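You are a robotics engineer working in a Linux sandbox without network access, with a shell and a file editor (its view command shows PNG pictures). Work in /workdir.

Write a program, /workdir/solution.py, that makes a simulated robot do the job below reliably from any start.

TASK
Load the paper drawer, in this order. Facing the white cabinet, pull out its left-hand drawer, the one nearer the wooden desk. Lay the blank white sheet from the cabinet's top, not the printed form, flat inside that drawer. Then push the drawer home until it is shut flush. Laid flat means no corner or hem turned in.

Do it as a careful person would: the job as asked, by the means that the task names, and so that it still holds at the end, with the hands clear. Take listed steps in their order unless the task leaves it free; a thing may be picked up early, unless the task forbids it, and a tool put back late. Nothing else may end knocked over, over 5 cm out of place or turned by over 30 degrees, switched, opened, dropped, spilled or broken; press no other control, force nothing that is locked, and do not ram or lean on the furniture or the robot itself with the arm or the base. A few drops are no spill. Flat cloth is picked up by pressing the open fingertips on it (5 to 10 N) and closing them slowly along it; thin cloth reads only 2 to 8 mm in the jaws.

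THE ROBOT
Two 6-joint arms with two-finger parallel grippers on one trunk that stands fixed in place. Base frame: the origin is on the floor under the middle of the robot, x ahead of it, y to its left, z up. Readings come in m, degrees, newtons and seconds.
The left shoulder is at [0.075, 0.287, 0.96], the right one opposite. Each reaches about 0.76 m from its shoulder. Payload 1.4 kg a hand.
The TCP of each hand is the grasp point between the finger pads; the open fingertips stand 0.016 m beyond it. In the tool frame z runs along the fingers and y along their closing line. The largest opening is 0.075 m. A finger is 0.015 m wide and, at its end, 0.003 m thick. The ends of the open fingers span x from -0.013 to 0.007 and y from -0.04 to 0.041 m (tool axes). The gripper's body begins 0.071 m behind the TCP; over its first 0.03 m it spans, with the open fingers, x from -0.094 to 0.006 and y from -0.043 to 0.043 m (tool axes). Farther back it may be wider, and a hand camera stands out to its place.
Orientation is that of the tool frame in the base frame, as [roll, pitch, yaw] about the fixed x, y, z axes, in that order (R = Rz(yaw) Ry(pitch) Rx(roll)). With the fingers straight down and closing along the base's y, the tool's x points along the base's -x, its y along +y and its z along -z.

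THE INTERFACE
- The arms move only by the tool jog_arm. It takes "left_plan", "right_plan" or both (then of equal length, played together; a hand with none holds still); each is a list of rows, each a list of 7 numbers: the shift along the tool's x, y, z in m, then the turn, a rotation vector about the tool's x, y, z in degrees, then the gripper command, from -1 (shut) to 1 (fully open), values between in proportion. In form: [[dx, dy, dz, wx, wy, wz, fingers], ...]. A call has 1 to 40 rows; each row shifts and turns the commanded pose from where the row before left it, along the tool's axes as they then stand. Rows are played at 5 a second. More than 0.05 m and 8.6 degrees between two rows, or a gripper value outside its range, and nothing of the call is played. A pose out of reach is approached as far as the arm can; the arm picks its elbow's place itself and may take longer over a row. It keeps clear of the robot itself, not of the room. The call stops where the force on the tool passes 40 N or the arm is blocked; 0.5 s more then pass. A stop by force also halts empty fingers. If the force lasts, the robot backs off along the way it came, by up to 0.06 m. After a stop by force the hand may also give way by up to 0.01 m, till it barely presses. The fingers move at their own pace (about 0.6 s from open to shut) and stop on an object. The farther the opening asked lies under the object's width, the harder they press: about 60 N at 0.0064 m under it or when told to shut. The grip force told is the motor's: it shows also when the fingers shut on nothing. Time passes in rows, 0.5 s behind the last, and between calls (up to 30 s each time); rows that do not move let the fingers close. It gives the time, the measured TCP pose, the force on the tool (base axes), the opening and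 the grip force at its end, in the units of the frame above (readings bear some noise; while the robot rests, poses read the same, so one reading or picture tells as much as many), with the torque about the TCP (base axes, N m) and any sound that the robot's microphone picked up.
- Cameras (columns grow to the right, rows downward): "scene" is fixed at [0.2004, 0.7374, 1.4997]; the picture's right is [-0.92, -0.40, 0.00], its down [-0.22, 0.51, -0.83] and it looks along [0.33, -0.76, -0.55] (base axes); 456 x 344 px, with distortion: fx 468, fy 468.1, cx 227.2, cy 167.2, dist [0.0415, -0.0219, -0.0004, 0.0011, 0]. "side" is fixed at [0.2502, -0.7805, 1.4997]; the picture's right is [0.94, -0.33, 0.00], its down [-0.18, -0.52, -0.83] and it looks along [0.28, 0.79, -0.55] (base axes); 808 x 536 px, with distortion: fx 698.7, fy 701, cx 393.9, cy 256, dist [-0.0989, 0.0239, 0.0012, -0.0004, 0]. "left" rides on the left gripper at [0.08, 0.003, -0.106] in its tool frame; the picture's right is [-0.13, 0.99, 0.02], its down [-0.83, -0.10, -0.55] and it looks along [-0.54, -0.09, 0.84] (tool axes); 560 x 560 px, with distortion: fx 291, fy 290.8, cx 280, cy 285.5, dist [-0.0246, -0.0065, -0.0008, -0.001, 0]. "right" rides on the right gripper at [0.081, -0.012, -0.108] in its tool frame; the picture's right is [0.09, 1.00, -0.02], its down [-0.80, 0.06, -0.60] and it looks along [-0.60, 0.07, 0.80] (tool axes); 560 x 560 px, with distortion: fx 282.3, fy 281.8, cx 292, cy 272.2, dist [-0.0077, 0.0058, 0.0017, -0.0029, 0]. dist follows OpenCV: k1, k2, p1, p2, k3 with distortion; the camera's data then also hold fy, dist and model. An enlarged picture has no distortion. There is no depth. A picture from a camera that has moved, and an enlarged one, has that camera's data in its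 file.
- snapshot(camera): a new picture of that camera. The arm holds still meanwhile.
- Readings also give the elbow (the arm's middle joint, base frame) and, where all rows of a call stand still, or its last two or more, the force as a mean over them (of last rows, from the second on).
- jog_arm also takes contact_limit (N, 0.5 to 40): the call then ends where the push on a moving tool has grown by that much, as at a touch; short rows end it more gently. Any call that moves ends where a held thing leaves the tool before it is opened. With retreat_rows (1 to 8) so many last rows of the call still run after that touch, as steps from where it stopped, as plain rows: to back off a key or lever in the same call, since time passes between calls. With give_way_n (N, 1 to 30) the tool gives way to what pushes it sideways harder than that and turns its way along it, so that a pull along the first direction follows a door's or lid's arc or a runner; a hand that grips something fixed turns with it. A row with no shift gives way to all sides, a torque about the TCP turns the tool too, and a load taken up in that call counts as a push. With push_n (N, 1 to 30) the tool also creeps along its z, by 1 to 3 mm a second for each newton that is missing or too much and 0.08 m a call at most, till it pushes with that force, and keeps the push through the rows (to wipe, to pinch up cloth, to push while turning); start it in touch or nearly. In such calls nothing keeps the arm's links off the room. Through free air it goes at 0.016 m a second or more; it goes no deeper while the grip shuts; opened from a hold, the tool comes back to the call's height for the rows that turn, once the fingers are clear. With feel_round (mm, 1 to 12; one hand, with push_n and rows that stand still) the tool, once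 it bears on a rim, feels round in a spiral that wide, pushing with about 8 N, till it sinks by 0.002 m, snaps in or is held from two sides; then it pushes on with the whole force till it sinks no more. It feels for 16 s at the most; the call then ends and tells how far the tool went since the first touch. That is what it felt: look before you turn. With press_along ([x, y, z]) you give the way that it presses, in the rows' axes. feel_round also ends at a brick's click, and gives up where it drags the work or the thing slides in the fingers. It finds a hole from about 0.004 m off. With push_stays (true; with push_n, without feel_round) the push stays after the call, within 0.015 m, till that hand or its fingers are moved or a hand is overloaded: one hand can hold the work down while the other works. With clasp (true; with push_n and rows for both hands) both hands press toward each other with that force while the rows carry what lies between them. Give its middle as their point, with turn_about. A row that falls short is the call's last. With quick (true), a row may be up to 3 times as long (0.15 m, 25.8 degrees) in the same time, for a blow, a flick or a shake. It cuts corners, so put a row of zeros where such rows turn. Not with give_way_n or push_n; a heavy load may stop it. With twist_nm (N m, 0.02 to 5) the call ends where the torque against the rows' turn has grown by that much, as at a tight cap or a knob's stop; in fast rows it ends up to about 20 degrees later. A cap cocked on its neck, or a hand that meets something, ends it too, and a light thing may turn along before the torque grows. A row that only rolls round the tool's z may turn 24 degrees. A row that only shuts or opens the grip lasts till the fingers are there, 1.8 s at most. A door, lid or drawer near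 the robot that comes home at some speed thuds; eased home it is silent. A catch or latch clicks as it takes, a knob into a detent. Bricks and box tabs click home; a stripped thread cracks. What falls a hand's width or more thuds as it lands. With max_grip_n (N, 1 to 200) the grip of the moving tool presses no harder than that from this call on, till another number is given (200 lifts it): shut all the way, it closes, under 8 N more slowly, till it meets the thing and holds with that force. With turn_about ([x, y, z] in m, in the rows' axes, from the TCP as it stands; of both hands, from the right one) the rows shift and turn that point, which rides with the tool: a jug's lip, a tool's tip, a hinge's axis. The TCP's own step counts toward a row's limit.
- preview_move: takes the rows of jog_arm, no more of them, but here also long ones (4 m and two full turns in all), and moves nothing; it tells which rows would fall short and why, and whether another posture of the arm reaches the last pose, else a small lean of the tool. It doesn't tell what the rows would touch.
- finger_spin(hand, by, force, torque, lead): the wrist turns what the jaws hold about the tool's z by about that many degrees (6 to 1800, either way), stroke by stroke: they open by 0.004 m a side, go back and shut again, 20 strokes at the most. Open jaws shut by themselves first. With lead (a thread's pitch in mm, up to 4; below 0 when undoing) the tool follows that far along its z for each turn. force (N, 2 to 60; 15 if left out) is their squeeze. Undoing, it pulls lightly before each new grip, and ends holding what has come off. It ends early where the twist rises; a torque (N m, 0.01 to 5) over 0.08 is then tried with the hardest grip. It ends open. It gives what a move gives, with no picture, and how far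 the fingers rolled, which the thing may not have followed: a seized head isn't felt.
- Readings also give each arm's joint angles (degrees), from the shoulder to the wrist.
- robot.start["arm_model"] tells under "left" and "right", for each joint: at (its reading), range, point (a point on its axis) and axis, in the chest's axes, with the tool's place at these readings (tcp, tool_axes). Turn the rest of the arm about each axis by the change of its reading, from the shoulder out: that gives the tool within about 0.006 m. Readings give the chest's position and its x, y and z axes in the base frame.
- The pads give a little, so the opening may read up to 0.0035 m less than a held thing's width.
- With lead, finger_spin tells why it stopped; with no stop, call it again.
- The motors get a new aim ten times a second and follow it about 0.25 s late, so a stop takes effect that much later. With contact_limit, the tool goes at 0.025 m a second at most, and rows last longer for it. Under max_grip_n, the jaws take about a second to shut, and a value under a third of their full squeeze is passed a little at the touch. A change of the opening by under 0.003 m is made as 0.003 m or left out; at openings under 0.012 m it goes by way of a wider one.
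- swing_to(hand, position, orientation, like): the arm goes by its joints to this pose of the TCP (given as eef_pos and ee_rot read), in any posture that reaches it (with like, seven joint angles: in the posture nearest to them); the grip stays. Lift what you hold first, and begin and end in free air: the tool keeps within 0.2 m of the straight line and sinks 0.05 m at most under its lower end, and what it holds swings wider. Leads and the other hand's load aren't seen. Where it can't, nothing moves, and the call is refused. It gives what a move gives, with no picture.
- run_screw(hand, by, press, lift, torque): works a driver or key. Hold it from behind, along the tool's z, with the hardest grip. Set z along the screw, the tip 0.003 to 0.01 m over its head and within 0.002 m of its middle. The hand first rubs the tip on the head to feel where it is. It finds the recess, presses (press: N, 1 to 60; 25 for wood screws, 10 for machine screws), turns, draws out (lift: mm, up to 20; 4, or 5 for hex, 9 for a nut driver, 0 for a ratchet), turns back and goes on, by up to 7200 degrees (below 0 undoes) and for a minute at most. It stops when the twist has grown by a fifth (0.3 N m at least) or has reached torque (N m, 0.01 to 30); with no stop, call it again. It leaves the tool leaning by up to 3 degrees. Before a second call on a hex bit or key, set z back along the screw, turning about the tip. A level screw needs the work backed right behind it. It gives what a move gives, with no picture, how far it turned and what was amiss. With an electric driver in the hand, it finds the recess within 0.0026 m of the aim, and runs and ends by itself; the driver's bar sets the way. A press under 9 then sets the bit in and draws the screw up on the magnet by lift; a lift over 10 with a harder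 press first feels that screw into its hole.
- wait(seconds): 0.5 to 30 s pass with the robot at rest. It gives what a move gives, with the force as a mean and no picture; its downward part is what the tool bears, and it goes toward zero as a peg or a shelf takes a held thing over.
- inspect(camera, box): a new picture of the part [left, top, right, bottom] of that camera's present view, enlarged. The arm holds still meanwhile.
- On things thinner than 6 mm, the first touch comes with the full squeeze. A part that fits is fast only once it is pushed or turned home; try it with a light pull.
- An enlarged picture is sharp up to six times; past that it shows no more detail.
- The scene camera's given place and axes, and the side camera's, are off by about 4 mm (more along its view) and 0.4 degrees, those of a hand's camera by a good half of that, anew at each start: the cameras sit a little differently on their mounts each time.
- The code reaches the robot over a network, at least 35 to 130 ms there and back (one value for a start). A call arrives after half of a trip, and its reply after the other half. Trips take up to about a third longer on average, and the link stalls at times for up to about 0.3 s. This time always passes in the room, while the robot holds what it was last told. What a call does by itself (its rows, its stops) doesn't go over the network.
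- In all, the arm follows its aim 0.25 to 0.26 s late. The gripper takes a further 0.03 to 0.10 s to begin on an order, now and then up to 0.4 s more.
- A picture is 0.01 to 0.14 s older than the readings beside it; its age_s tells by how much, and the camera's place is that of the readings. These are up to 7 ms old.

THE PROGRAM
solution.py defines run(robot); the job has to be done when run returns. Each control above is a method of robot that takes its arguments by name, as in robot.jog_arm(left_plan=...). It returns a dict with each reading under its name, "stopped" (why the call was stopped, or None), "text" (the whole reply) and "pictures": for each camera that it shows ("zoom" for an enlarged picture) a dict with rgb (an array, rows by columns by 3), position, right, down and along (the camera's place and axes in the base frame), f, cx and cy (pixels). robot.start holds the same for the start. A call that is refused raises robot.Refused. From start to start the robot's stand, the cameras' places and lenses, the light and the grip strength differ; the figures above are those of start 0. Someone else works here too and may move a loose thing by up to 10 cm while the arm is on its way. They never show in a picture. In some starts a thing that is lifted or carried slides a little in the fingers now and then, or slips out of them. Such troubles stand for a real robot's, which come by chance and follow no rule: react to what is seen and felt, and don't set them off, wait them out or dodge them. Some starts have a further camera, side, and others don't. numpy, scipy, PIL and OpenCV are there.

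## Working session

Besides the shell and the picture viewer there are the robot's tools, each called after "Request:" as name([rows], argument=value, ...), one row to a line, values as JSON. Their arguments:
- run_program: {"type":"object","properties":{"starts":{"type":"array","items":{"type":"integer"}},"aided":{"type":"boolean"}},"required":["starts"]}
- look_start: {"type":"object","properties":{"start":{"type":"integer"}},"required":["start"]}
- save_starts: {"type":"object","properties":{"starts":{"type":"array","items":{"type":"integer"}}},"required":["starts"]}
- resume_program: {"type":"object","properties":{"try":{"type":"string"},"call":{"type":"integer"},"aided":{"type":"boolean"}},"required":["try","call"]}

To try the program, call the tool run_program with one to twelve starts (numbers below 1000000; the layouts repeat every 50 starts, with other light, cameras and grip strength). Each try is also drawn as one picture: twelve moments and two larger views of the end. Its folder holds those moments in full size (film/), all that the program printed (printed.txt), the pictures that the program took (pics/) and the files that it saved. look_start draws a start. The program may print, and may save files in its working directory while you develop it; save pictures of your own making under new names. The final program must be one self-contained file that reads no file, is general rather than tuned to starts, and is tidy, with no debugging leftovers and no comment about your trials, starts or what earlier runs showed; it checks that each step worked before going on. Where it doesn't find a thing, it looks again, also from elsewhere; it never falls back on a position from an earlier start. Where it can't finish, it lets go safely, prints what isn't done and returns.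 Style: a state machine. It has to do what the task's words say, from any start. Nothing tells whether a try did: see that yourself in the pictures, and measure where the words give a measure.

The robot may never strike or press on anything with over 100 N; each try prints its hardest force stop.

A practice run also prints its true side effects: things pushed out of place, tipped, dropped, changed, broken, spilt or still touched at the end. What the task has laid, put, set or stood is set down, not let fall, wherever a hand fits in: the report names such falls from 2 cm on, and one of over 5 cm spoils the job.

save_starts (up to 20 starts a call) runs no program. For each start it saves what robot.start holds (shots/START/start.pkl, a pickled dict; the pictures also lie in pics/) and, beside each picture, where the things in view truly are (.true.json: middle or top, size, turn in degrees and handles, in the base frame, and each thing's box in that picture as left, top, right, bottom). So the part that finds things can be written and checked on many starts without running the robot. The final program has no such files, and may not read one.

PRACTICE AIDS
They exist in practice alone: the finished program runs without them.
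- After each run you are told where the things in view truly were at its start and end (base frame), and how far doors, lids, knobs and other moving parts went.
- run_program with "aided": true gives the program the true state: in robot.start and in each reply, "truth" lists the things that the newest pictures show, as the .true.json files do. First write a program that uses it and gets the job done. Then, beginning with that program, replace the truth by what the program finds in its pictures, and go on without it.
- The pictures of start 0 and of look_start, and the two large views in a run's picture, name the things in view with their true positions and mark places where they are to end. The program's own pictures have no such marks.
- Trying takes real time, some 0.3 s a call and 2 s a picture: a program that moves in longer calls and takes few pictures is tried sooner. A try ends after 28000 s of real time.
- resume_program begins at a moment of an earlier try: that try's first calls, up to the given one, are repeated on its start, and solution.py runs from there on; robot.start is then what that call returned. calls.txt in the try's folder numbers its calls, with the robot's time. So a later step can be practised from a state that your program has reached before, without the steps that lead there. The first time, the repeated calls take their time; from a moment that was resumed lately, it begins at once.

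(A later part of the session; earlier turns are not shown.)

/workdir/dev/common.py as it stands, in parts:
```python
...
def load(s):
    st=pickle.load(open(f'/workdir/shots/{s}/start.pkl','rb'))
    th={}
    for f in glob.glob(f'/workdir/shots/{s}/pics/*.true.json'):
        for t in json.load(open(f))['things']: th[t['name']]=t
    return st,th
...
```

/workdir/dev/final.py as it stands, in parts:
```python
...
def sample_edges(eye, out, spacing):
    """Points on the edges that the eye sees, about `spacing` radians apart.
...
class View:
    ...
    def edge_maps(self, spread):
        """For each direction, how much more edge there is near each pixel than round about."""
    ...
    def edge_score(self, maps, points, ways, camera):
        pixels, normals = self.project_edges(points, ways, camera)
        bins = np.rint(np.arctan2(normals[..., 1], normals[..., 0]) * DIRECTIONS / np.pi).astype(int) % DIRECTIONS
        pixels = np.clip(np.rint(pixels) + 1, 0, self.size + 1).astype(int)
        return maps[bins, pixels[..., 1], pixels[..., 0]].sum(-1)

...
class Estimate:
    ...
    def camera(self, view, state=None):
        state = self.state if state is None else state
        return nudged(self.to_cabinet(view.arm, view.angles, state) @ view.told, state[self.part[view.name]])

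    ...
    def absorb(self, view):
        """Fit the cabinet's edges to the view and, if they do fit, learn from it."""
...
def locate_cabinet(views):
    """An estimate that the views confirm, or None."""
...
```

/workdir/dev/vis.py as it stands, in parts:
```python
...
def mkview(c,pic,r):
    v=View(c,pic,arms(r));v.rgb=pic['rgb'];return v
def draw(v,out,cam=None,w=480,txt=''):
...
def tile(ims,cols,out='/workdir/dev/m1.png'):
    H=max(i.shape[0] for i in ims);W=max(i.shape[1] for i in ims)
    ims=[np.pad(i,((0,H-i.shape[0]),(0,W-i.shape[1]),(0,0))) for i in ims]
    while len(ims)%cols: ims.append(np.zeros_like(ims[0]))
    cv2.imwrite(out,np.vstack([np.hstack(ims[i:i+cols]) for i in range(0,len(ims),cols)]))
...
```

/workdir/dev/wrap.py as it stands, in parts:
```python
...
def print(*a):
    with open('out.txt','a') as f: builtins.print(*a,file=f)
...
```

```bash
cd /workdir/dev; cat > replay.py <<'E'
# Re-run the vision of a logged try: yields (group of views, estimate) for each run of pictures
from vis import *
def groups(d):
    log=pickle.load(open(f'/workdir/runs/{d}/log.pkl','rb'));r=dict(log[0][2]);G=[];cur=[]
    for c,k,rep in log[1:]:
        if c in('snapshot','inspect'):
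            cur.append(mkview(k['camera'],rep['pictures']['zoom' if c=='inspect' else k['camera']],dict(r)))
        elif c in('jog_arm','swing_to'):
            r.update(rep)
            if cur: G.append(cur);cur=[]
    return G
E
cat > t18.py <<'E'
from replay import *
G=groups(sys.argv[1]);E=locate_cabinet(G[0]);ims=[]
for g in G[1:4]:
    for v in g:E.absorb(v)
O=np.arange(.22,.29,.004)
for v in G[4]:
    m,cam=v.edge_maps(.005*v.focal[0]),E.camera(v)
    print(v.name,v.size,v.focal,np.array([v.edge_score(m,*sample_edges(cam[:3,3],o,.015)[:2],cam) for o in O]).round())
    ims.append(draw(v,float(sys.argv[2]),cam,w=660))
print(O);tile(ims,3)
E
python3 t18.py 016_start35 .2535
```

```text
right [560 560] [451.9 451.9] [ 94.  96.  91.  88.  99. 110.  93.  93.  90. 108. 103.  94.  96. 102.  96.  99.  99.  99.]
left [560 560] [322.5 322.5] [16. 37. 31. 54. 66.  5. 34. 34. 67. 43. 21. 27. 47. 39. 29. 38. 42. 38.]
scene [456 347] [723.6 723.6] [28. 32. 35. 36. 35. 35. 34. 37. 38. 35. 29. 26. 28. 31. 32. 31. 30. 30.]
[0.22  0.224 0.228 0.232 0.236 0.24  0.244 0.248 0.252 0.256 0.26  0.264 0.268 0.272 0.276 0.28  0.284 0.288]
```

View /workdir/dev/m1.png

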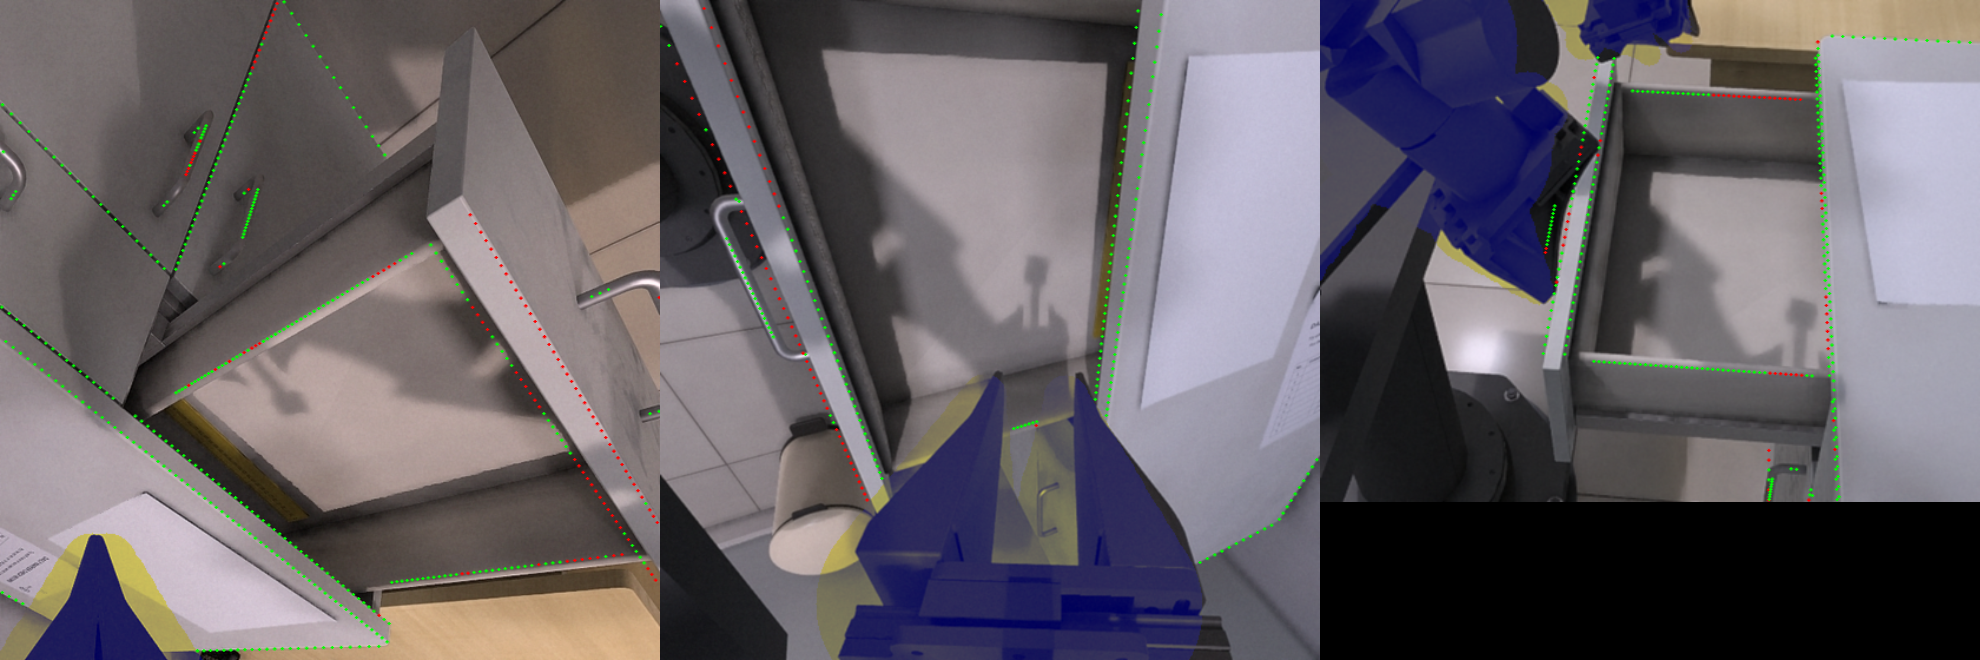

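```bash
cd /workdir/dev && ls && wc -l p*.py && cat p0_head.py p1_arm.py p2_cabinet.py
```

```text
a.txt
aided1.py
b.txt
build.sh
cache
common.py
e.py
final.py
kin.py
lib.py
m1.png
m2.png
mont.py
old_p2.py
p0_head.py
p1_arm.py
p2_cabinet.py
p3_view.py
p4_sheet.py
p5_job.py
prep.py
replay.py
show.sh
summ.py
t1.py
t10.py
t11.py
t12.py
t13.py
t14.py
t15.py
t16.py
t17.py
t18.py
t2.py
t3.py
t4.py
t5.py
t6.py
t7.py
t8.py
t9.py
vis.py
wrap.py
    6 p0_head.py
  191 p1_arm.py
  101 p2_cabinet.py
  244 p3_view.py
   90 p4_sheet.py
  360 p5_job.py
   13 prep.py
 1005 total
"""Load the paper drawer: pull out the cabinet's left drawer, lay the blank sheet in it, and push it home.

The cabinet's edges, fitted to every picture, tell where it stands and how far the hands truly are from their
readings.  The sheet is slid part way over the top's edge, pinched by its faces and lowered into the drawer.
A state machine (MACHINE, at the end) does the steps in order and looks at the result of each.
"""
from collections import Counter
from contextlib import suppress
from enum import Enum
from typing import NamedTuple

import cv2
import numpy as np
from scipy.spatial.transform import Rotation

# ---------------------------------------------------------------------------
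# Poses (4 x 4 matrices) and the arms
# ---------------------------------------------------------------------------

FULL_OPENING = 0.075
MOST_ROWS = 40
FINGERTIP = 0.016           # the fingertips stand this far beyond the TCP


class Setback(Exception):
    """A step did not go as it should."""


def pose(position=(0, 0, 0), rotation=np.eye(3)):
    matrix = np.eye(4)
    matrix[:3, :3], matrix[:3, 3] = rotation, position
    return matrix


def turn(vector):
    return cv2.Rodrigues(np.asarray(vector, float))[0]


def turn_vector(rotation):
    return Rotation.from_matrix(rotation).as_rotvec()


def yawed(degrees):
    return turn([0, 0, np.radians(degrees)])


def shifted(matrix, by):
    return pose(matrix[:3, 3] + by, matrix[:3, :3])


def carry(matrix, points):
    return np.asarray(points, float) @ matrix[:3, :3].T + matrix[:3, 3]


class Link:
    """The robot, with its newest readings and the number of clicks that it has heard."""

    def __init__(self, robot):
        self.robot = robot
        self.readings = dict(robot.start)
        self.clicks = 0

    def act(self, control, **arguments):
        reply = getattr(self.robot, control)(**arguments)
        self.readings.update(reply)
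        self.clicks += "click" in reply["text"]
        return reply

    def picture(self, camera, box=None):
        if box is None:
            return self.robot.snapshot(camera=camera)["pictures"][camera]
        return self.robot.inspect(camera=camera, box=box)["pictures"]["zoom"]


class Arm:
    """One arm: its kinematics, its commanded pose and its moves, all in the base frame."""

    JOINTS = [0, 1, 3, 4, 5, 6]
    LEAST_ELBOW_BEND = 28

    def __init__(self, link, name):
        self.link, self.name = link, name
        self.side = 1 if name == "left" else -1
        model = link.readings["arm_model"][name]
        chest = pose(link.readings["chest position"], np.transpose(link.readings["chest axes"]))
        self.rest_angles = np.array(model["at"])[self.JOINTS]
        self.pivots = carry(chest, np.array(model["point"])[self.JOINTS])
        axes = np.array(model["axis"])[self.JOINTS] @ chest[:3, :3].T
        self.axes = axes / np.linalg.norm(axes, axis=1, keepdims=True)
        tool = chest @ pose(model["tcp"], np.transpose(model["tool_axes"]))
        self.rest_tool = pose(tool[:3, 3], turn(turn_vector(tool[:3, :3])))
        self.limits = np.array(model["range"])[self.JOINTS] + [2, -2]
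        self.limits[2, 0] = self.LEAST_ELBOW_BEND
        self.aim, self.aim_is_known = self.read_pose, True
        self.opening = self.width

    @property
    def read_pose(self):
        angles = self.link.readings[self.name + "_ee_rot"]
        return pose(self.link.readings[self.name + "_eef_pos"],
                    Rotation.from_euler("xyz", angles, degrees=True).as_matrix())

    @property
    def angles(self):
        return np.array(self.link.readings[self.name + "_joint angles"])[self.JOINTS]

    @property
    def width(self):
        return self.link.readings[self.name + "_gripper_width"]

    @property
    def force(self):
        return np.array(self.link.readings[self.name + "_ft_force"])

    def forward(self, angles):
        """The tool's pose and the joints' pivots and axes at these joint angles."""
        chain, pivots, axes = np.eye(4), [], []
        for axis, pivot, angle in zip(self.axes, self.pivots, np.radians(angles - self.rest_angles)):
            pivots.append(carry(chain, pivot))
            axes.append(chain[:3, :3] @ axis)
            rotation = turn(axis * angle)
            chain = chain @ pose(pivot - rotation @ pivot, rotation)
        return chain @ self.rest_tool, np.array(pivots), np.array(axes)

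    def balls(self):
        """Rows of (x, y, z, radius) that cover the arm as it stands."""
        pivots = self.forward(self.angles)[1]
        limbs = [np.linspace([*a, 0.055], [*b, 0.055], 8) for a, b in zip(pivots[:-1], pivots[1:])]
        hand = [np.linspace([-0.044, 0, -0.17, 0.04], [-0.044, 0, -0.09, 0.05], 4),
                np.linspace([-0.01, 0, -0.125, 0.012], [0.09, 0, -0.125, 0.02], 8)]
        for side in (-1, 1):
            root = side * (self.width / 2 + 0.01)
            hand += [np.linspace([-0.003, root - side * 0.008, 0.012, 0.008], [-0.02, root, -0.06, 0.028], 12),
                     np.linspace([-0.04, root, -0.065, 0.02], [-0.09, root, -0.075, 0.015], 4)]
        hand = np.vstack(hand)
        hand[:, :3] = carry(self.read_pose, hand[:, :3])
        return np.vstack(limbs + [hand])

    def solve(self, target):
        """The joint angles that bring the tool nearest to this pose, and whether they reach it."""
        angles = np.array([30.0, 40, 80, 30, 90, 0])
        weights = np.array([1, 1, 1, 0.2, 0.2, 0.2])
        for _ in range(60):
            tool, pivots, axes = self.forward(angles)
            error = weights * np.r_[target[:3, 3] - tool[:3, 3], turn_vector(target[:3, :3] @ tool[:3, :3].T)]
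            if np.linalg.norm(error) < 2e-4:
                return angles, True
            jacobian = weights[:, None] * np.hstack([np.cross(axes, tool[:3, 3] - pivots), axes]).T
            step = np.degrees(np.linalg.solve(jacobian.T @ jacobian + 1e-4 * np.eye(6), jacobian.T @ error))
            angles = np.clip(angles + step * min(1, 20 / np.abs(step).max()), *self.limits.T)
        return angles, False

    def rows(self, path, step, turn_step):
        """Rows for jog_arm that lead from the commanded pose through the path, and the pose after each."""
        rows, poses, last = [], [], self.aim
        grip = float(np.clip(2 * self.opening / FULL_OPENING - 1, -1, 1))
        for target in path:
            shift = target[:3, 3] - last[:3, 3]
            vector = turn_vector(last[:3, :3].T @ target[:3, :3])
            count = int(np.ceil(max(np.linalg.norm(shift) / step,
                                    np.degrees(np.linalg.norm(vector)) / turn_step, 1)))
            for _ in range(count):
                rows.append([*(shift @ last[:3, :3] / count).tolist(), *np.degrees(vector / count).tolist(), grip])
                last = pose(last[:3, 3] + shift / count, last[:3, :3] @ turn(vector / count))
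                poses.append(last)
        return rows, poses

    def can_follow(self, path):
        rows = self.rows(path, 0.04, 8.4)[0]
        reply = self.link.robot.preview_move(**{self.name + "_plan": rows[:MOST_ROWS]})
        return "fall short" not in reply["text"]

    def follow(self, path, step=0.03, turn_step=7.0, rest=0):
        """Move through the poses of the path, then stand still for `rest` rows."""
        rows, poses = self.rows(list(path) + [path[-1]] * rest, step, turn_step)
        for end in range(MOST_ROWS, len(rows) + MOST_ROWS, MOST_ROWS):
            reply = self.link.act("jog_arm", **{self.name + "_plan": rows[end - MOST_ROWS:end]})
            if reply["stopped"]:
                self.aim, self.aim_is_known = self.read_pose, False
                raise Setback(f"the {self.name} arm stopped: {reply['stopped']}")
            self.aim = poses[:end][-1]

    def swing(self, angles):
        """Move through free air by the joints."""
        start = self.angles
        count = int(np.ceil(np.abs(angles - start).max() / 7)) + 1
        self.follow([self.forward(start + (angles - start) * (i + 1) / count)[0] for i in range(count)],
                    step=0.045, turn_step=8.4, rest=1)
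        if not self.aim_is_known:
            self.link.act("swing_to", hand=self.name, position=self.aim[:3, 3].tolist(),
                          orientation=Rotation.from_matrix(self.aim[:3, :3]).as_euler("xyz", degrees=True).tolist(),
                          like=self.link.readings[self.name + "_joint angles"])
            self.aim_is_known = True

    def set_opening(self, opening):
        self.opening = opening
        self.follow([self.aim], rest=3)

# ---------------------------------------------------------------------------
# The cabinet's shape.  Its frame has the origin in the middle of the shut left
# drawer's bar, x into the cabinet, y to the left and z up.
# ---------------------------------------------------------------------------

EDGE, BACK, LEFT, RIGHT = 0.031, 0.582, 0.226, -0.676       # the top's outline
TOP, UNDERSIDE = 0.111, 0.087
FACE, MIDDLE, FOOT = 0.033, -0.225, -0.683                  # the fronts of drawers and doors
PANEL_BACK, PANEL_SIDE = 0.052, 0.2235                      # a drawer's front panel
PANEL_TOP, PANEL_BOTTOM = 0.084, -0.082
TRAY_FRONT, TRAY_BACK, TRAY_SIDE = 0.062, 0.458, 0.181      # the room inside a drawer
TRAY_FLOOR, TRAY_RIM, TRAY_WALL = -0.059, 0.046, 0.012
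BAR_HALF, GLEAM, SEAM = 0.064, 0.0025, 0.0015               # half a bar's length, its gleam's width, a seam's width
DOOR_BAR_Y, DOOR_BAR_Z = 0.042, -0.199
BAR_HEIGHT, TRAVEL = 0.744, 0.33


def fixed_edges(shut):
    """The cabinet's edges without the left drawer, each as (from, to, half width)."""
    outline = [(EDGE, LEFT), (EDGE, RIGHT), (BACK, RIGHT), (BACK, LEFT)]
    edges = [((*a, TOP), (*b, TOP), 0) for a, b in zip(outline, outline[1:] + outline[:1])]
    upper, lower, far = PANEL_TOP + SEAM, PANEL_BOTTOM - SEAM, 2 * MIDDLE - PANEL_SIDE
    end = PANEL_SIDE if shut else MIDDLE
    edges += [((FACE, end, z), (FACE, far, z), SEAM) for z in (upper, lower)]
    edges += [((FACE, MIDDLE, upper if shut else lower), (FACE, MIDDLE, FOOT), SEAM),
              ((FACE, PANEL_SIDE, lower), (FACE, PANEL_SIDE, FOOT), 0),
              ((FACE, far, upper), (FACE, far, FOOT), 0),
              ((FACE, PANEL_SIDE, FOOT), (FACE, far, FOOT), 0)]
    if not shut:
        edges.append(((EDGE, LEFT, UNDERSIDE), (EDGE, MIDDLE, UNDERSIDE), 0))
    edges += handle_edges([0, 2 * MIDDLE, 0], [0, 1, 0])
    for side in (-1, 1):
        edges += handle_edges([0, MIDDLE + side * DOOR_BAR_Y, DOOR_BAR_Z], [0, 0, 1])
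    return edges


def handle_edges(middle, way):
    middle, way, bend = np.array(middle, float), np.array(way), 0.01
    edges = [(middle - (BAR_HALF - bend) * way, middle + (BAR_HALF - bend) * way, GLEAM)]
    for end in (middle - BAR_HALF * way, middle + BAR_HALF * way):
        edges.append((end + [bend, 0, 0], end + [FACE, 0, 0], 2 * GLEAM))
    return edges


def drawer_edges(out):
    """The left drawer's edges when it stands out by this much."""
    face, back = FACE - out, PANEL_BACK - out
    edges = handle_edges([-out, 0, 0], [0, 1, 0])
    edges.append(((face, PANEL_SIDE, PANEL_TOP), (face, PANEL_SIDE, PANEL_BOTTOM), 0))
    if back < EDGE:
        edges += [((x, PANEL_SIDE, PANEL_TOP), (x, -PANEL_SIDE, PANEL_TOP), 0) for x in (face, back)]
    if TRAY_FRONT - out < EDGE:
        for y in (TRAY_SIDE + TRAY_WALL / 2, -TRAY_SIDE - TRAY_WALL / 2):
            edges.append(((TRAY_FRONT - out, y, TRAY_RIM), (EDGE, y, TRAY_RIM), TRAY_WALL / 2))
    return edges


def cabinet_blocks(out):
    """Boxes, as (lowest corner, highest corner), that the cabinet's solid parts fill."""
    wall = TRAY_SIDE + TRAY_WALL
    return np.array([
        [(EDGE, RIGHT, UNDERSIDE), (BACK, LEFT, TOP)],
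        [(FACE, 2 * MIDDLE - PANEL_SIDE, FOOT), (BACK, MIDDLE, TOP)],
        [(FACE, 2 * MIDDLE, FOOT), (BACK, PANEL_SIDE, PANEL_BOTTOM)],
        [(PANEL_BACK, wall + TRAY_WALL, FOOT), (BACK, PANEL_SIDE, TOP)],
        [(FACE - out, -PANEL_SIDE, PANEL_BOTTOM), (PANEL_BACK - out, PANEL_SIDE, PANEL_TOP)],
        [(PANEL_BACK - out, TRAY_SIDE, TRAY_FLOOR - TRAY_WALL), (TRAY_BACK - out, wall, TRAY_RIM)],
        [(PANEL_BACK - out, -wall, TRAY_FLOOR - TRAY_WALL), (TRAY_BACK - out, -TRAY_SIDE, TRAY_RIM)],
        [(PANEL_BACK - out, -wall, TRAY_FLOOR - TRAY_WALL), (TRAY_BACK - out, wall, TRAY_FLOOR)]])


def hidden(points, eye, out):
    """Which of the points the cabinet hides from the eye."""
    rays = eye - points + 1e-9
    behind = np.zeros(points.shape[:-1], bool)
    for low, high in cabinet_blocks(out):
        a, b = (low + 0.002 - points) / rays, (high - 0.002 - points) / rays
        behind |= np.minimum(a, b).max(-1).clip(0) < np.maximum(a, b).min(-1)
    return behind


def sample_edges(eye, out, spacing):
    """Points on the edges that the eye sees, about `spacing` radians apart.

    With them come the edges' directions, their half widths, and how they shift as the drawer opens.
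    """
    samples = []
    for edges, shift in ((fixed_edges(out < 0.01), 0), (drawer_edges(out), -1)):
        for start, end, half in edges:
            start, way = np.array(start, float), np.subtract(end, start)
            length = np.linalg.norm(way)
            way, along = way / length, min(0.012, length / 3)
            while along < length - min(0.01, length / 4):
                point = start + along * way
                samples.append([*point, *way, half, shift, 0, 0])
                along += spacing * np.linalg.norm(point - eye) * (0.5 if half > SEAM else 1)
    samples = np.array(samples)
    samples = samples[~hidden(samples[:, :3], eye, out)]
    return samples[:, :3], samples[:, 3:6], samples[:, 6], samples[:, 7:]
```

```bash
cd /workdir/dev && cat p3_view.py p4_sheet.py
```

```text
# ---------------------------------------------------------------------------
# Pictures, and fitting the cabinet's edges to them
# ---------------------------------------------------------------------------

DIRECTIONS = 12
EDGE_WEIGHT = 0.05          # of one edge point, per square pixel
GOOD_FIT = 0.5              # share of the edges that a picture has to confirm


def blurred(image, sigma):
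    return cv2.GaussianBlur(image, (0, 0), sigma)


def look_up(image, pixels):
    """The image's values at a two-dimensional array of pixels; zero outside it."""
    pixels = pixels.astype(np.float32)
    return cv2.remap(image, pixels[..., 0], pixels[..., 1], cv2.INTER_LINEAR)


def nudged(matrix, change):
    return matrix @ pose(change[:3], turn(change[3:6]))


def peaks(candidates, scores, apart, count):
    """The best-scoring candidates that lie well apart."""
    scores, best = np.array(scores, float), []
    while len(best) < count and np.isfinite(scores.max()):
        best.append(candidates[np.argmax(scores)])
        scores[np.all(np.abs(candidates - best[-1]) < apart, axis=1)] = -np.inf
    return best


class View:
    """A picture, with its camera's pose as told (base frame) and as fitted (cabinet frame)."""

    def __init__(self, name, picture, arms):
        self.name, self.arm = name, arms.get(name)
        self.angles = self.arm.angles if self.arm else None
        self.focal = np.array([picture["f"], picture.get("fy", picture["f"])])
        self.centre = np.array([picture["cx"], picture["cy"]])
        self.distortion = picture.get("dist", np.zeros(5))
        axes = np.column_stack([picture["right"], picture["down"], picture["along"]])
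        self.told = pose(picture["position"], turn(turn_vector(axes)))
        self.camera, self.support = None, 0.0
        self.colour = np.log(picture["rgb"].astype(np.float32) + 10)
        self.size = np.array(self.colour.shape[1::-1])
        self.clear = self.robot_mask(np.vstack([arm.balls() for arm in arms.values()]))
        grey = blurred(self.colour.mean(2), 1.0)
        self.slope = np.dstack([cv2.Sobel(grey, -1, 1, 0), cv2.Sobel(grey, -1, 0, 1)]) / 8
        self.grain = max(0.008, 2.5 * float(np.median(np.linalg.norm(self.slope, axis=2))))

    def robot_mask(self, balls):
        clear = np.ones(self.colour.shape[:2], np.float32)
        for centre, radius in zip(carry(np.linalg.inv(self.told), balls[:, :3]), balls[:, 3]):
            if centre[2] > 1.2 * radius and np.abs(centre[:2]).max() < 1.4 * centre[2]:
                pixel = self.project(centre, np.eye(4)).astype(int)
                cv2.circle(clear, tuple(pixel.tolist()), int(self.focal[0] * radius / centre[2]) + 2, 0, -1)
        return clear

    def project(self, points, camera=None):
        camera = self.camera if camera is None else camera
        local = (points - camera[:3, 3]) @ camera[:3, :3]
        depth = np.maximum(local[..., 2], 1e-6)
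        x, y = (local[..., 0] / depth).clip(-1.6, 1.6), (local[..., 1] / depth).clip(-1.6, 1.6)
        k1, k2, p1, p2, k3 = self.distortion
        r2 = x * x + y * y
        inside = np.minimum(r2, np.sum((0.6 * self.size / self.focal) ** 2))
        radial = 1 + inside * (k1 + inside * (k2 + inside * k3))
        return np.stack([x * radial + 2 * p1 * x * y + p2 * (r2 + 2 * x * x),
                         y * radial + 2 * p2 * x * y + p1 * (r2 + 2 * y * y)], -1) * self.focal + self.centre

    def project_edges(self, points, ways, camera):
        """The edge points' pixels, and the edges' unit normals in the picture."""
        pixels = self.project(points, camera)
        tangents = self.project(points + 1e-3 * ways, camera) - pixels
        return pixels, tangents[..., ::-1] * [-1, 1] / (np.linalg.norm(tangents, axis=-1, keepdims=True) + 1e-12)

    def edge_maps(self, spread):
        """For each direction, how much more edge there is near each pixel than round about."""
        maps = []
        for angle in np.arange(DIRECTIONS) * np.pi / DIRECTIONS:
            across = np.abs(self.slope @ np.float32([np.cos(angle), np.sin(angle)]))
            along = np.abs(self.slope @ np.float32([-np.sin(angle), np.cos(angle)]))
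            strength = np.maximum(across - 2 * along, 0) ** 2
            strength = self.clear * strength / (strength + self.grain ** 2)
            maps.append(np.pad(self.clear * (blurred(strength, spread) - blurred(strength, 3 * spread)), 1))
        return np.array(maps)

    def edge_score(self, maps, points, ways, camera):
        pixels, normals = self.project_edges(points, ways, camera)
        bins = np.rint(np.arctan2(normals[..., 1], normals[..., 0]) * DIRECTIONS / np.pi).astype(int) % DIRECTIONS
        pixels = np.clip(np.rint(pixels) + 1, 0, self.size + 1).astype(int)
        return maps[bins, pixels[..., 1], pixels[..., 0]].sum(-1)

    def match(self, points, ways, halves, camera, reach):
        """For each edge point: normal, pixels to the picture's nearest edge, that edge's strength, and if in sight."""
        pixels, normals = self.project_edges(points, ways, camera)
        sideways = np.cross(ways, points - camera[:3, 3])
        sideways *= (halves / np.linalg.norm(sideways, axis=1))[:, None]
        widths = np.abs(np.sum((self.project(points + sideways, camera) - pixels) * normals, 1))
        widths = np.where(halves > 0, np.maximum(widths, 1.4), 0)
        offsets = np.arange(-2 * reach, 2 * reach + 0.1, 0.25)
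        strength = 1.0
        for side in (-1, 1):
            line = pixels[:, None] + (offsets + side * widths[:, None])[..., None] * normals[:, None]
            slope = sum(look_up(self.slope, line + k * (normals[:, ::-1] * [-1, 1])[:, None]) for k in (-3, 0, 3))
            strength = strength * np.abs(np.sum(slope * normals[:, None], -1)) / 3
        best = np.argmax(np.log1p(strength / self.grain ** 2) * np.exp(-0.5 * (offsets / reach) ** 2), 1)
        strength = strength[np.arange(len(best)), best]
        seen = look_up(self.clear, pixels[None])[0] > 0.99
        return normals, offsets[best], seen * strength / (strength + self.grain ** 2), seen

    def refine(self, samples, start, prior, change):
        """Change the camera's pose and the drawer's opening till the edges fit.

        Returns the fit's merit, the share of edges found, the change and its covariance.
        """
        points, ways, halves, shifts = samples

        def pixels(trial):
            return self.project(points + trial[6] * shifts, nudged(start, trial))

        for reach in (8, 6, 4, 4, 3, 2, 2, 2):
            normals, offsets, strength, seen = self.match(points + change[6] * shifts, ways, halves,
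                                                          nudged(start, change), reach)
            jacobian = np.column_stack([np.sum((pixels(change + nudge) - pixels(change)) * normals, 1) / 1e-4
                                        for nudge in 1e-4 * np.eye(7)])
            step = np.zeros(7)
            for _ in range(4):
                weights = EDGE_WEIGHT * strength / (1 + (2 * (offsets - jacobian @ step) / reach) ** 2)
                information = jacobian.T @ (weights[:, None] * jacobian) + prior
                step = np.linalg.solve(information, jacobian.T @ (weights * offsets) - prior @ change)
            change = change + step
        found = np.sum(strength * np.exp(-0.5 * ((offsets - jacobian @ step) / 1.2) ** 2))
        return 0.3 * found - change @ prior @ change, found / max(seen.sum(), 40), change, np.linalg.inv(information)

    def fit(self, start, out, covariance):
        """The best fit near the expected camera pose and opening, whose covariance is given."""
        samples = sample_edges(start[:3, 3], out, 7 / self.focal[0])
        changes = np.random.default_rng(0).normal(0, 1.3, (2500, 7)) @ np.linalg.cholesky(covariance).T
        points, ways, _, shifts = (values[::2] for values in samples)
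        rotations = start[:3, :3] @ Rotation.from_rotvec(changes[:, 3:6]).as_matrix()
        rays = points + changes[:, 6, None, None] * shifts - carry(start, changes[:, None, :3])
        scores = self.edge_score(self.edge_maps(4), rays @ rotations, ways @ rotations, np.eye(4))
        seeds = [np.zeros(7)] + peaks(changes, scores, [0.02] * 3 + [0.03] * 3 + [0.01], 5)
        return max((self.refine(samples, start, np.linalg.inv(covariance), seed) for seed in seeds),
                   key=lambda fit: fit[0])[1:]


class Estimate:
    """A Kalman filter for the cabinet's place, the drawer's opening, and the errors of joints and camera mounts."""

    JOINT_DOUBTS = [0.01] * 3 + [0.05] * 3 + [0.012] * 3 + [0.04] * 3       # offsets, then sag for each m of lever
    DOUBTS = {"cabinet": [0.025, 0.025, 0.008, 0.06], "drawer": [0.003],
              "scene": [0.004, 0.004, 0.008] + [0.007] * 3, "side": [0.004, 0.004, 0.008] + [0.007] * 3,
              "left": [0.002, 0.002, 0.003] + [0.004] * 3, "right": [0.002, 0.002, 0.003] + [0.004] * 3,
              "left joints": JOINT_DOUBTS, "right joints": JOINT_DOUBTS}
    HAND_JITTER = np.array([0.001] * 3 + [0.005] * 3 + [0.0003])
    FIXED_JITTER = np.array([0.001] * 3 + [0.001] * 3 + [0.0003])

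    def __init__(self, place):
        ends = np.cumsum([len(doubts) for doubts in self.DOUBTS.values()])
        self.part = {name: slice(end - len(doubts), end) for (name, doubts), end in zip(self.DOUBTS.items(), ends)}
        self.covariance = np.diag(np.concatenate(list(self.DOUBTS.values())) ** 2)
        self.state = np.zeros(ends[-1])
        self.state[self.part["cabinet"]] = place

    @property
    def out(self):
        return float(self.state[self.part["drawer"]][0])

    def to_cabinet(self, arm=None, angles=None, state=None):
        """From the base frame to the cabinet's; with an arm, from where its hand is read to where it truly is."""
        state = self.state if state is None else state
        place = state[self.part["cabinet"]]
        matrix = np.linalg.inv(pose(place[:3], turn([0, 0, place[3]])))
        if arm is None:
            return matrix
        tool, pivots, axes = arm.forward(angles)
        offsets, sag = np.split(state[self.part[arm.name + " joints"]], 2)
        levers = -np.cross(axes, tool[:3, 3] - pivots)[:, 2]
        return matrix @ arm.forward(angles + np.degrees(offsets + sag * levers))[0] @ np.linalg.inv(tool)

    def camera(self, view, state=None):
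        state = self.state if state is None else state
        return nudged(self.to_cabinet(view.arm, view.angles, state) @ view.told, state[self.part[view.name]])

    def find_opening(self, views):
        """Forget how far the drawer stood out, and search its whole travel in these views."""
        openings, scores = np.arange(0, TRAVEL + 0.004, 0.004), 0
        for view in views:
            maps, camera = view.edge_maps(0.005 * view.focal[0]), self.camera(view)
            scores += np.array([view.edge_score(maps, *sample_edges(camera[:3, 3], out, 0.015)[:2], camera)
                                for out in openings])
        part = self.part["drawer"]
        self.covariance[part], self.covariance[:, part] = 0, 0
        self.state[part], self.covariance[part, part] = openings[np.argmax(scores)], 0.004 ** 2

    def absorb(self, view):
        """Fit the cabinet's edges to the view and, if they do fit, learn from it."""
        start = self.camera(view)
        columns = []
        for nudge in 1e-5 * np.eye(len(self.state)):
            change = np.linalg.inv(start) @ self.camera(view, self.state + nudge)
            columns.append(np.r_[change[:3, 3], turn_vector(change[:3, :3]), nudge[self.part["drawer"]]] / 1e-5)
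        jacobian = np.transpose(columns)
        before = jacobian @ self.covariance @ jacobian.T
        before += np.diag((self.HAND_JITTER if view.arm else self.FIXED_JITTER) ** 2)
        view.support, change, after = view.fit(start, max(self.out, 0), before)
        view.camera = start
        if view.support > GOOD_FIT:
            gain = self.covariance @ jacobian.T @ np.linalg.inv(before)
            self.state = self.state + gain @ change
            self.covariance = self.covariance - gain @ (before - after) @ gain.T
            view.camera = nudged(start, change)


def guess_places(views):
    """The cabinet's likeliest places (x, y, z, yaw), by a coarse search of the room before the robot."""
    grid = np.mgrid[0.38:0.78:0.016, -0.3:0.3:0.016, BAR_HEIGHT:BAR_HEIGHT:1j, -1.05:1.06:0.05].T
    grid, total = grid.reshape(len(grid), -1, 4), 0
    for view in views:
        maps, scores = view.edge_maps((0.035 if view.arm else 0.015) * view.focal[0]), []
        for places in grid:
            rotation = turn([0, 0, places[0, 3]])
            points, ways, _, _ = sample_edges((view.told[:3, 3] - places[:, :3].mean(0)) @ rotation, 0, 0.04)
            scores.append(view.edge_score(maps, points @ rotation.T + places[:, None, :3], ways @ rotation.T,
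                                          view.told))
        total = total + np.concatenate(scores) / (np.std(scores) + 1e-9)
    return peaks(grid.reshape(-1, 4), total, [0.05, 0.05, 1, 0.15], 4)


def locate_cabinet(views):
    """An estimate that the views confirm, or None."""
    def tried(place):
        estimate = Estimate(place)
        for view in views:
            estimate.absorb(view)
        return np.mean([view.support for view in views]), estimate

    _, best = max((tried(place) for place in guess_places(views)), key=lambda trial: trial[0])
    support, estimate = tried(best.state[best.part["cabinet"]])
    return estimate if support > 0.66 else None


# ---------------------------------------------------------------------------
# Finding the blank sheet
# ---------------------------------------------------------------------------

SHEET_DEPTH, SHEET_WIDTH = 0.210, 0.297
CELL = 0.002                # side of a pixel in a plan of the top or of the drawer's floor
PLAN_CELLS = 400
SURE = 0.66                 # least score of a sheet's outline
TINTS = np.float32([[1, 1, 1], [-3, 0, 3], [1.5, -3, 1.5]]).T / 3       # brightness, blueness, pinkness


class Sheet(NamedTuple):
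    centre: np.ndarray
    yaw: float
    score: float

    def at(self, x, y=0.0, z=0.0):
        """A point given in the sheet's own axes."""
        return self.centre + yawed(self.yaw) @ [x, y, z]

    def corners(self):
        return np.array([self.at(x * SHEET_DEPTH / 2, y * SHEET_WIDTH / 2) for x in (-1, 1) for y in (-1, 1)])


def square(side):
    return np.ones((side, side), np.uint8)


def plan_features(views, points, out):
    """A plan of a level grid of points, merged from the views.

    Its layers: the steps of three tints along x, the same along y, print, and whether the cell is in sight.
    """
    total = np.zeros((PLAN_CELLS, PLAN_CELLS, 8), np.float32)
    for view in views:
        pixels = view.project(points)
        seen = (look_up(view.clear, pixels) > 0.99) & ~hidden(points, view.camera[:3, 3], out)
        seen = cv2.erode(np.uint8(seen), square(7)) > 0
        if seen.sum() < 1000:
            continue
        tints = look_up(blurred(view.colour, 0.7), pixels) @ TINTS
        detail = blurred(tints, 1.3) - blurred(tints, 4)
        steps = np.stack([np.gradient(detail, axis=1), np.gradient(detail, axis=0)], 2)
        size = np.linalg.norm(steps, axis=2, keepdims=True)
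        steps /= np.hypot(size, 1.5 * np.median(size[seen], 0) + 1e-6)
        ink = cv2.morphologyEx(blurred(tints, 1)[..., 0], cv2.MORPH_BLACKHAT, square(9)) > 0.025
        ink = cv2.dilate(np.uint8(ink & seen), square(15))
        total += np.dstack([steps[:, :, 0], steps[:, :, 1], ink, seen]) * seen[..., None]
    return total / np.maximum(total[..., 7:], 1)


def side_evidence(steps, seen, window):
    """How much each stretch of the plan looks like a sheet's edge: for a sheet beyond it, and before it."""
    mean, unseen = cv2.blur(steps, window), 1 - cv2.blur(seen, window)
    return [np.linalg.norm(np.maximum(sign * mean, -0.8 * sign * mean), axis=2) + 0.3 * unseen for sign in (1, -1)]


def find_sheet(views, low, high, out, most_print=1.0):
    """The likeliest blank sheet that lies flat with its middle between these two corners of a level."""
    centre, middle = np.add(low, high) / 2, PLAN_CELLS // 2
    ticks = (np.arange(PLAN_CELLS) - middle) * CELL
    grid = np.dstack(np.meshgrid(ticks, ticks, 0.0))
    features = plan_features(views, centre + grid, out)
    deep, wide = round(SHEET_DEPTH / CELL / 2), round(SHEET_WIDTH / CELL / 2)
    sheets = []
    for yaw in np.arange(-42, 42.1, 1.2):
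        warp = cv2.getRotationMatrix2D((middle, middle), yaw, 1)
        plan = np.dstack([cv2.warpAffine(half, warp, (PLAN_CELLS, PLAN_CELLS)) for half in np.dsplit(features, 2)])
        cos, sin = yawed(yaw)[:2, 0].tolist()
        near, far = side_evidence(cos * plan[..., :3] + sin * plan[..., 3:6], plan[..., 7], (1, 2 * wide - 3))
        right, left = side_evidence(cos * plan[..., 3:6] - sin * plan[..., :3], plan[..., 7], (2 * deep - 3, 1))
        outline = np.roll(near, deep, 1) * np.roll(far, -deep, 1) * np.roll(right, wide, 0) * np.roll(left, -wide, 0)
        ink, seen = cv2.blur(plan[..., 6:], (2 * deep - 11, 2 * wide - 11)).transpose(2, 0, 1)
        places = centre + grid @ yawed(yaw).T
        allowed = np.all((places >= low) & (places <= high), axis=2) & (seen > 0.5) & (ink <= most_print * seen)
        score = allowed * np.abs(outline) ** 0.25
        best = np.unravel_index(np.argmax(score), score.shape)
        sheets.append(Sheet(places[best].copy(), yaw, score[best]))
    return max(sheets, key=lambda sheet: sheet.score)


def sheet_on_top(views, out):
    return find_sheet(views, [EDGE, -0.3, TOP + 0.002], [0.38, LEFT - 0.05, TOP + 0.002], out, most_print=0.45)


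def sheet_in_drawer(views, out):
    play, front = TRAY_SIDE - SHEET_WIDTH / 2 + 0.005, TRAY_FRONT - out + SHEET_DEPTH / 2 - 0.01
    return find_sheet(views, [front, -play, TRAY_FLOOR + 0.001], [front + 0.15, play, TRAY_FLOOR + 0.001], out)
```

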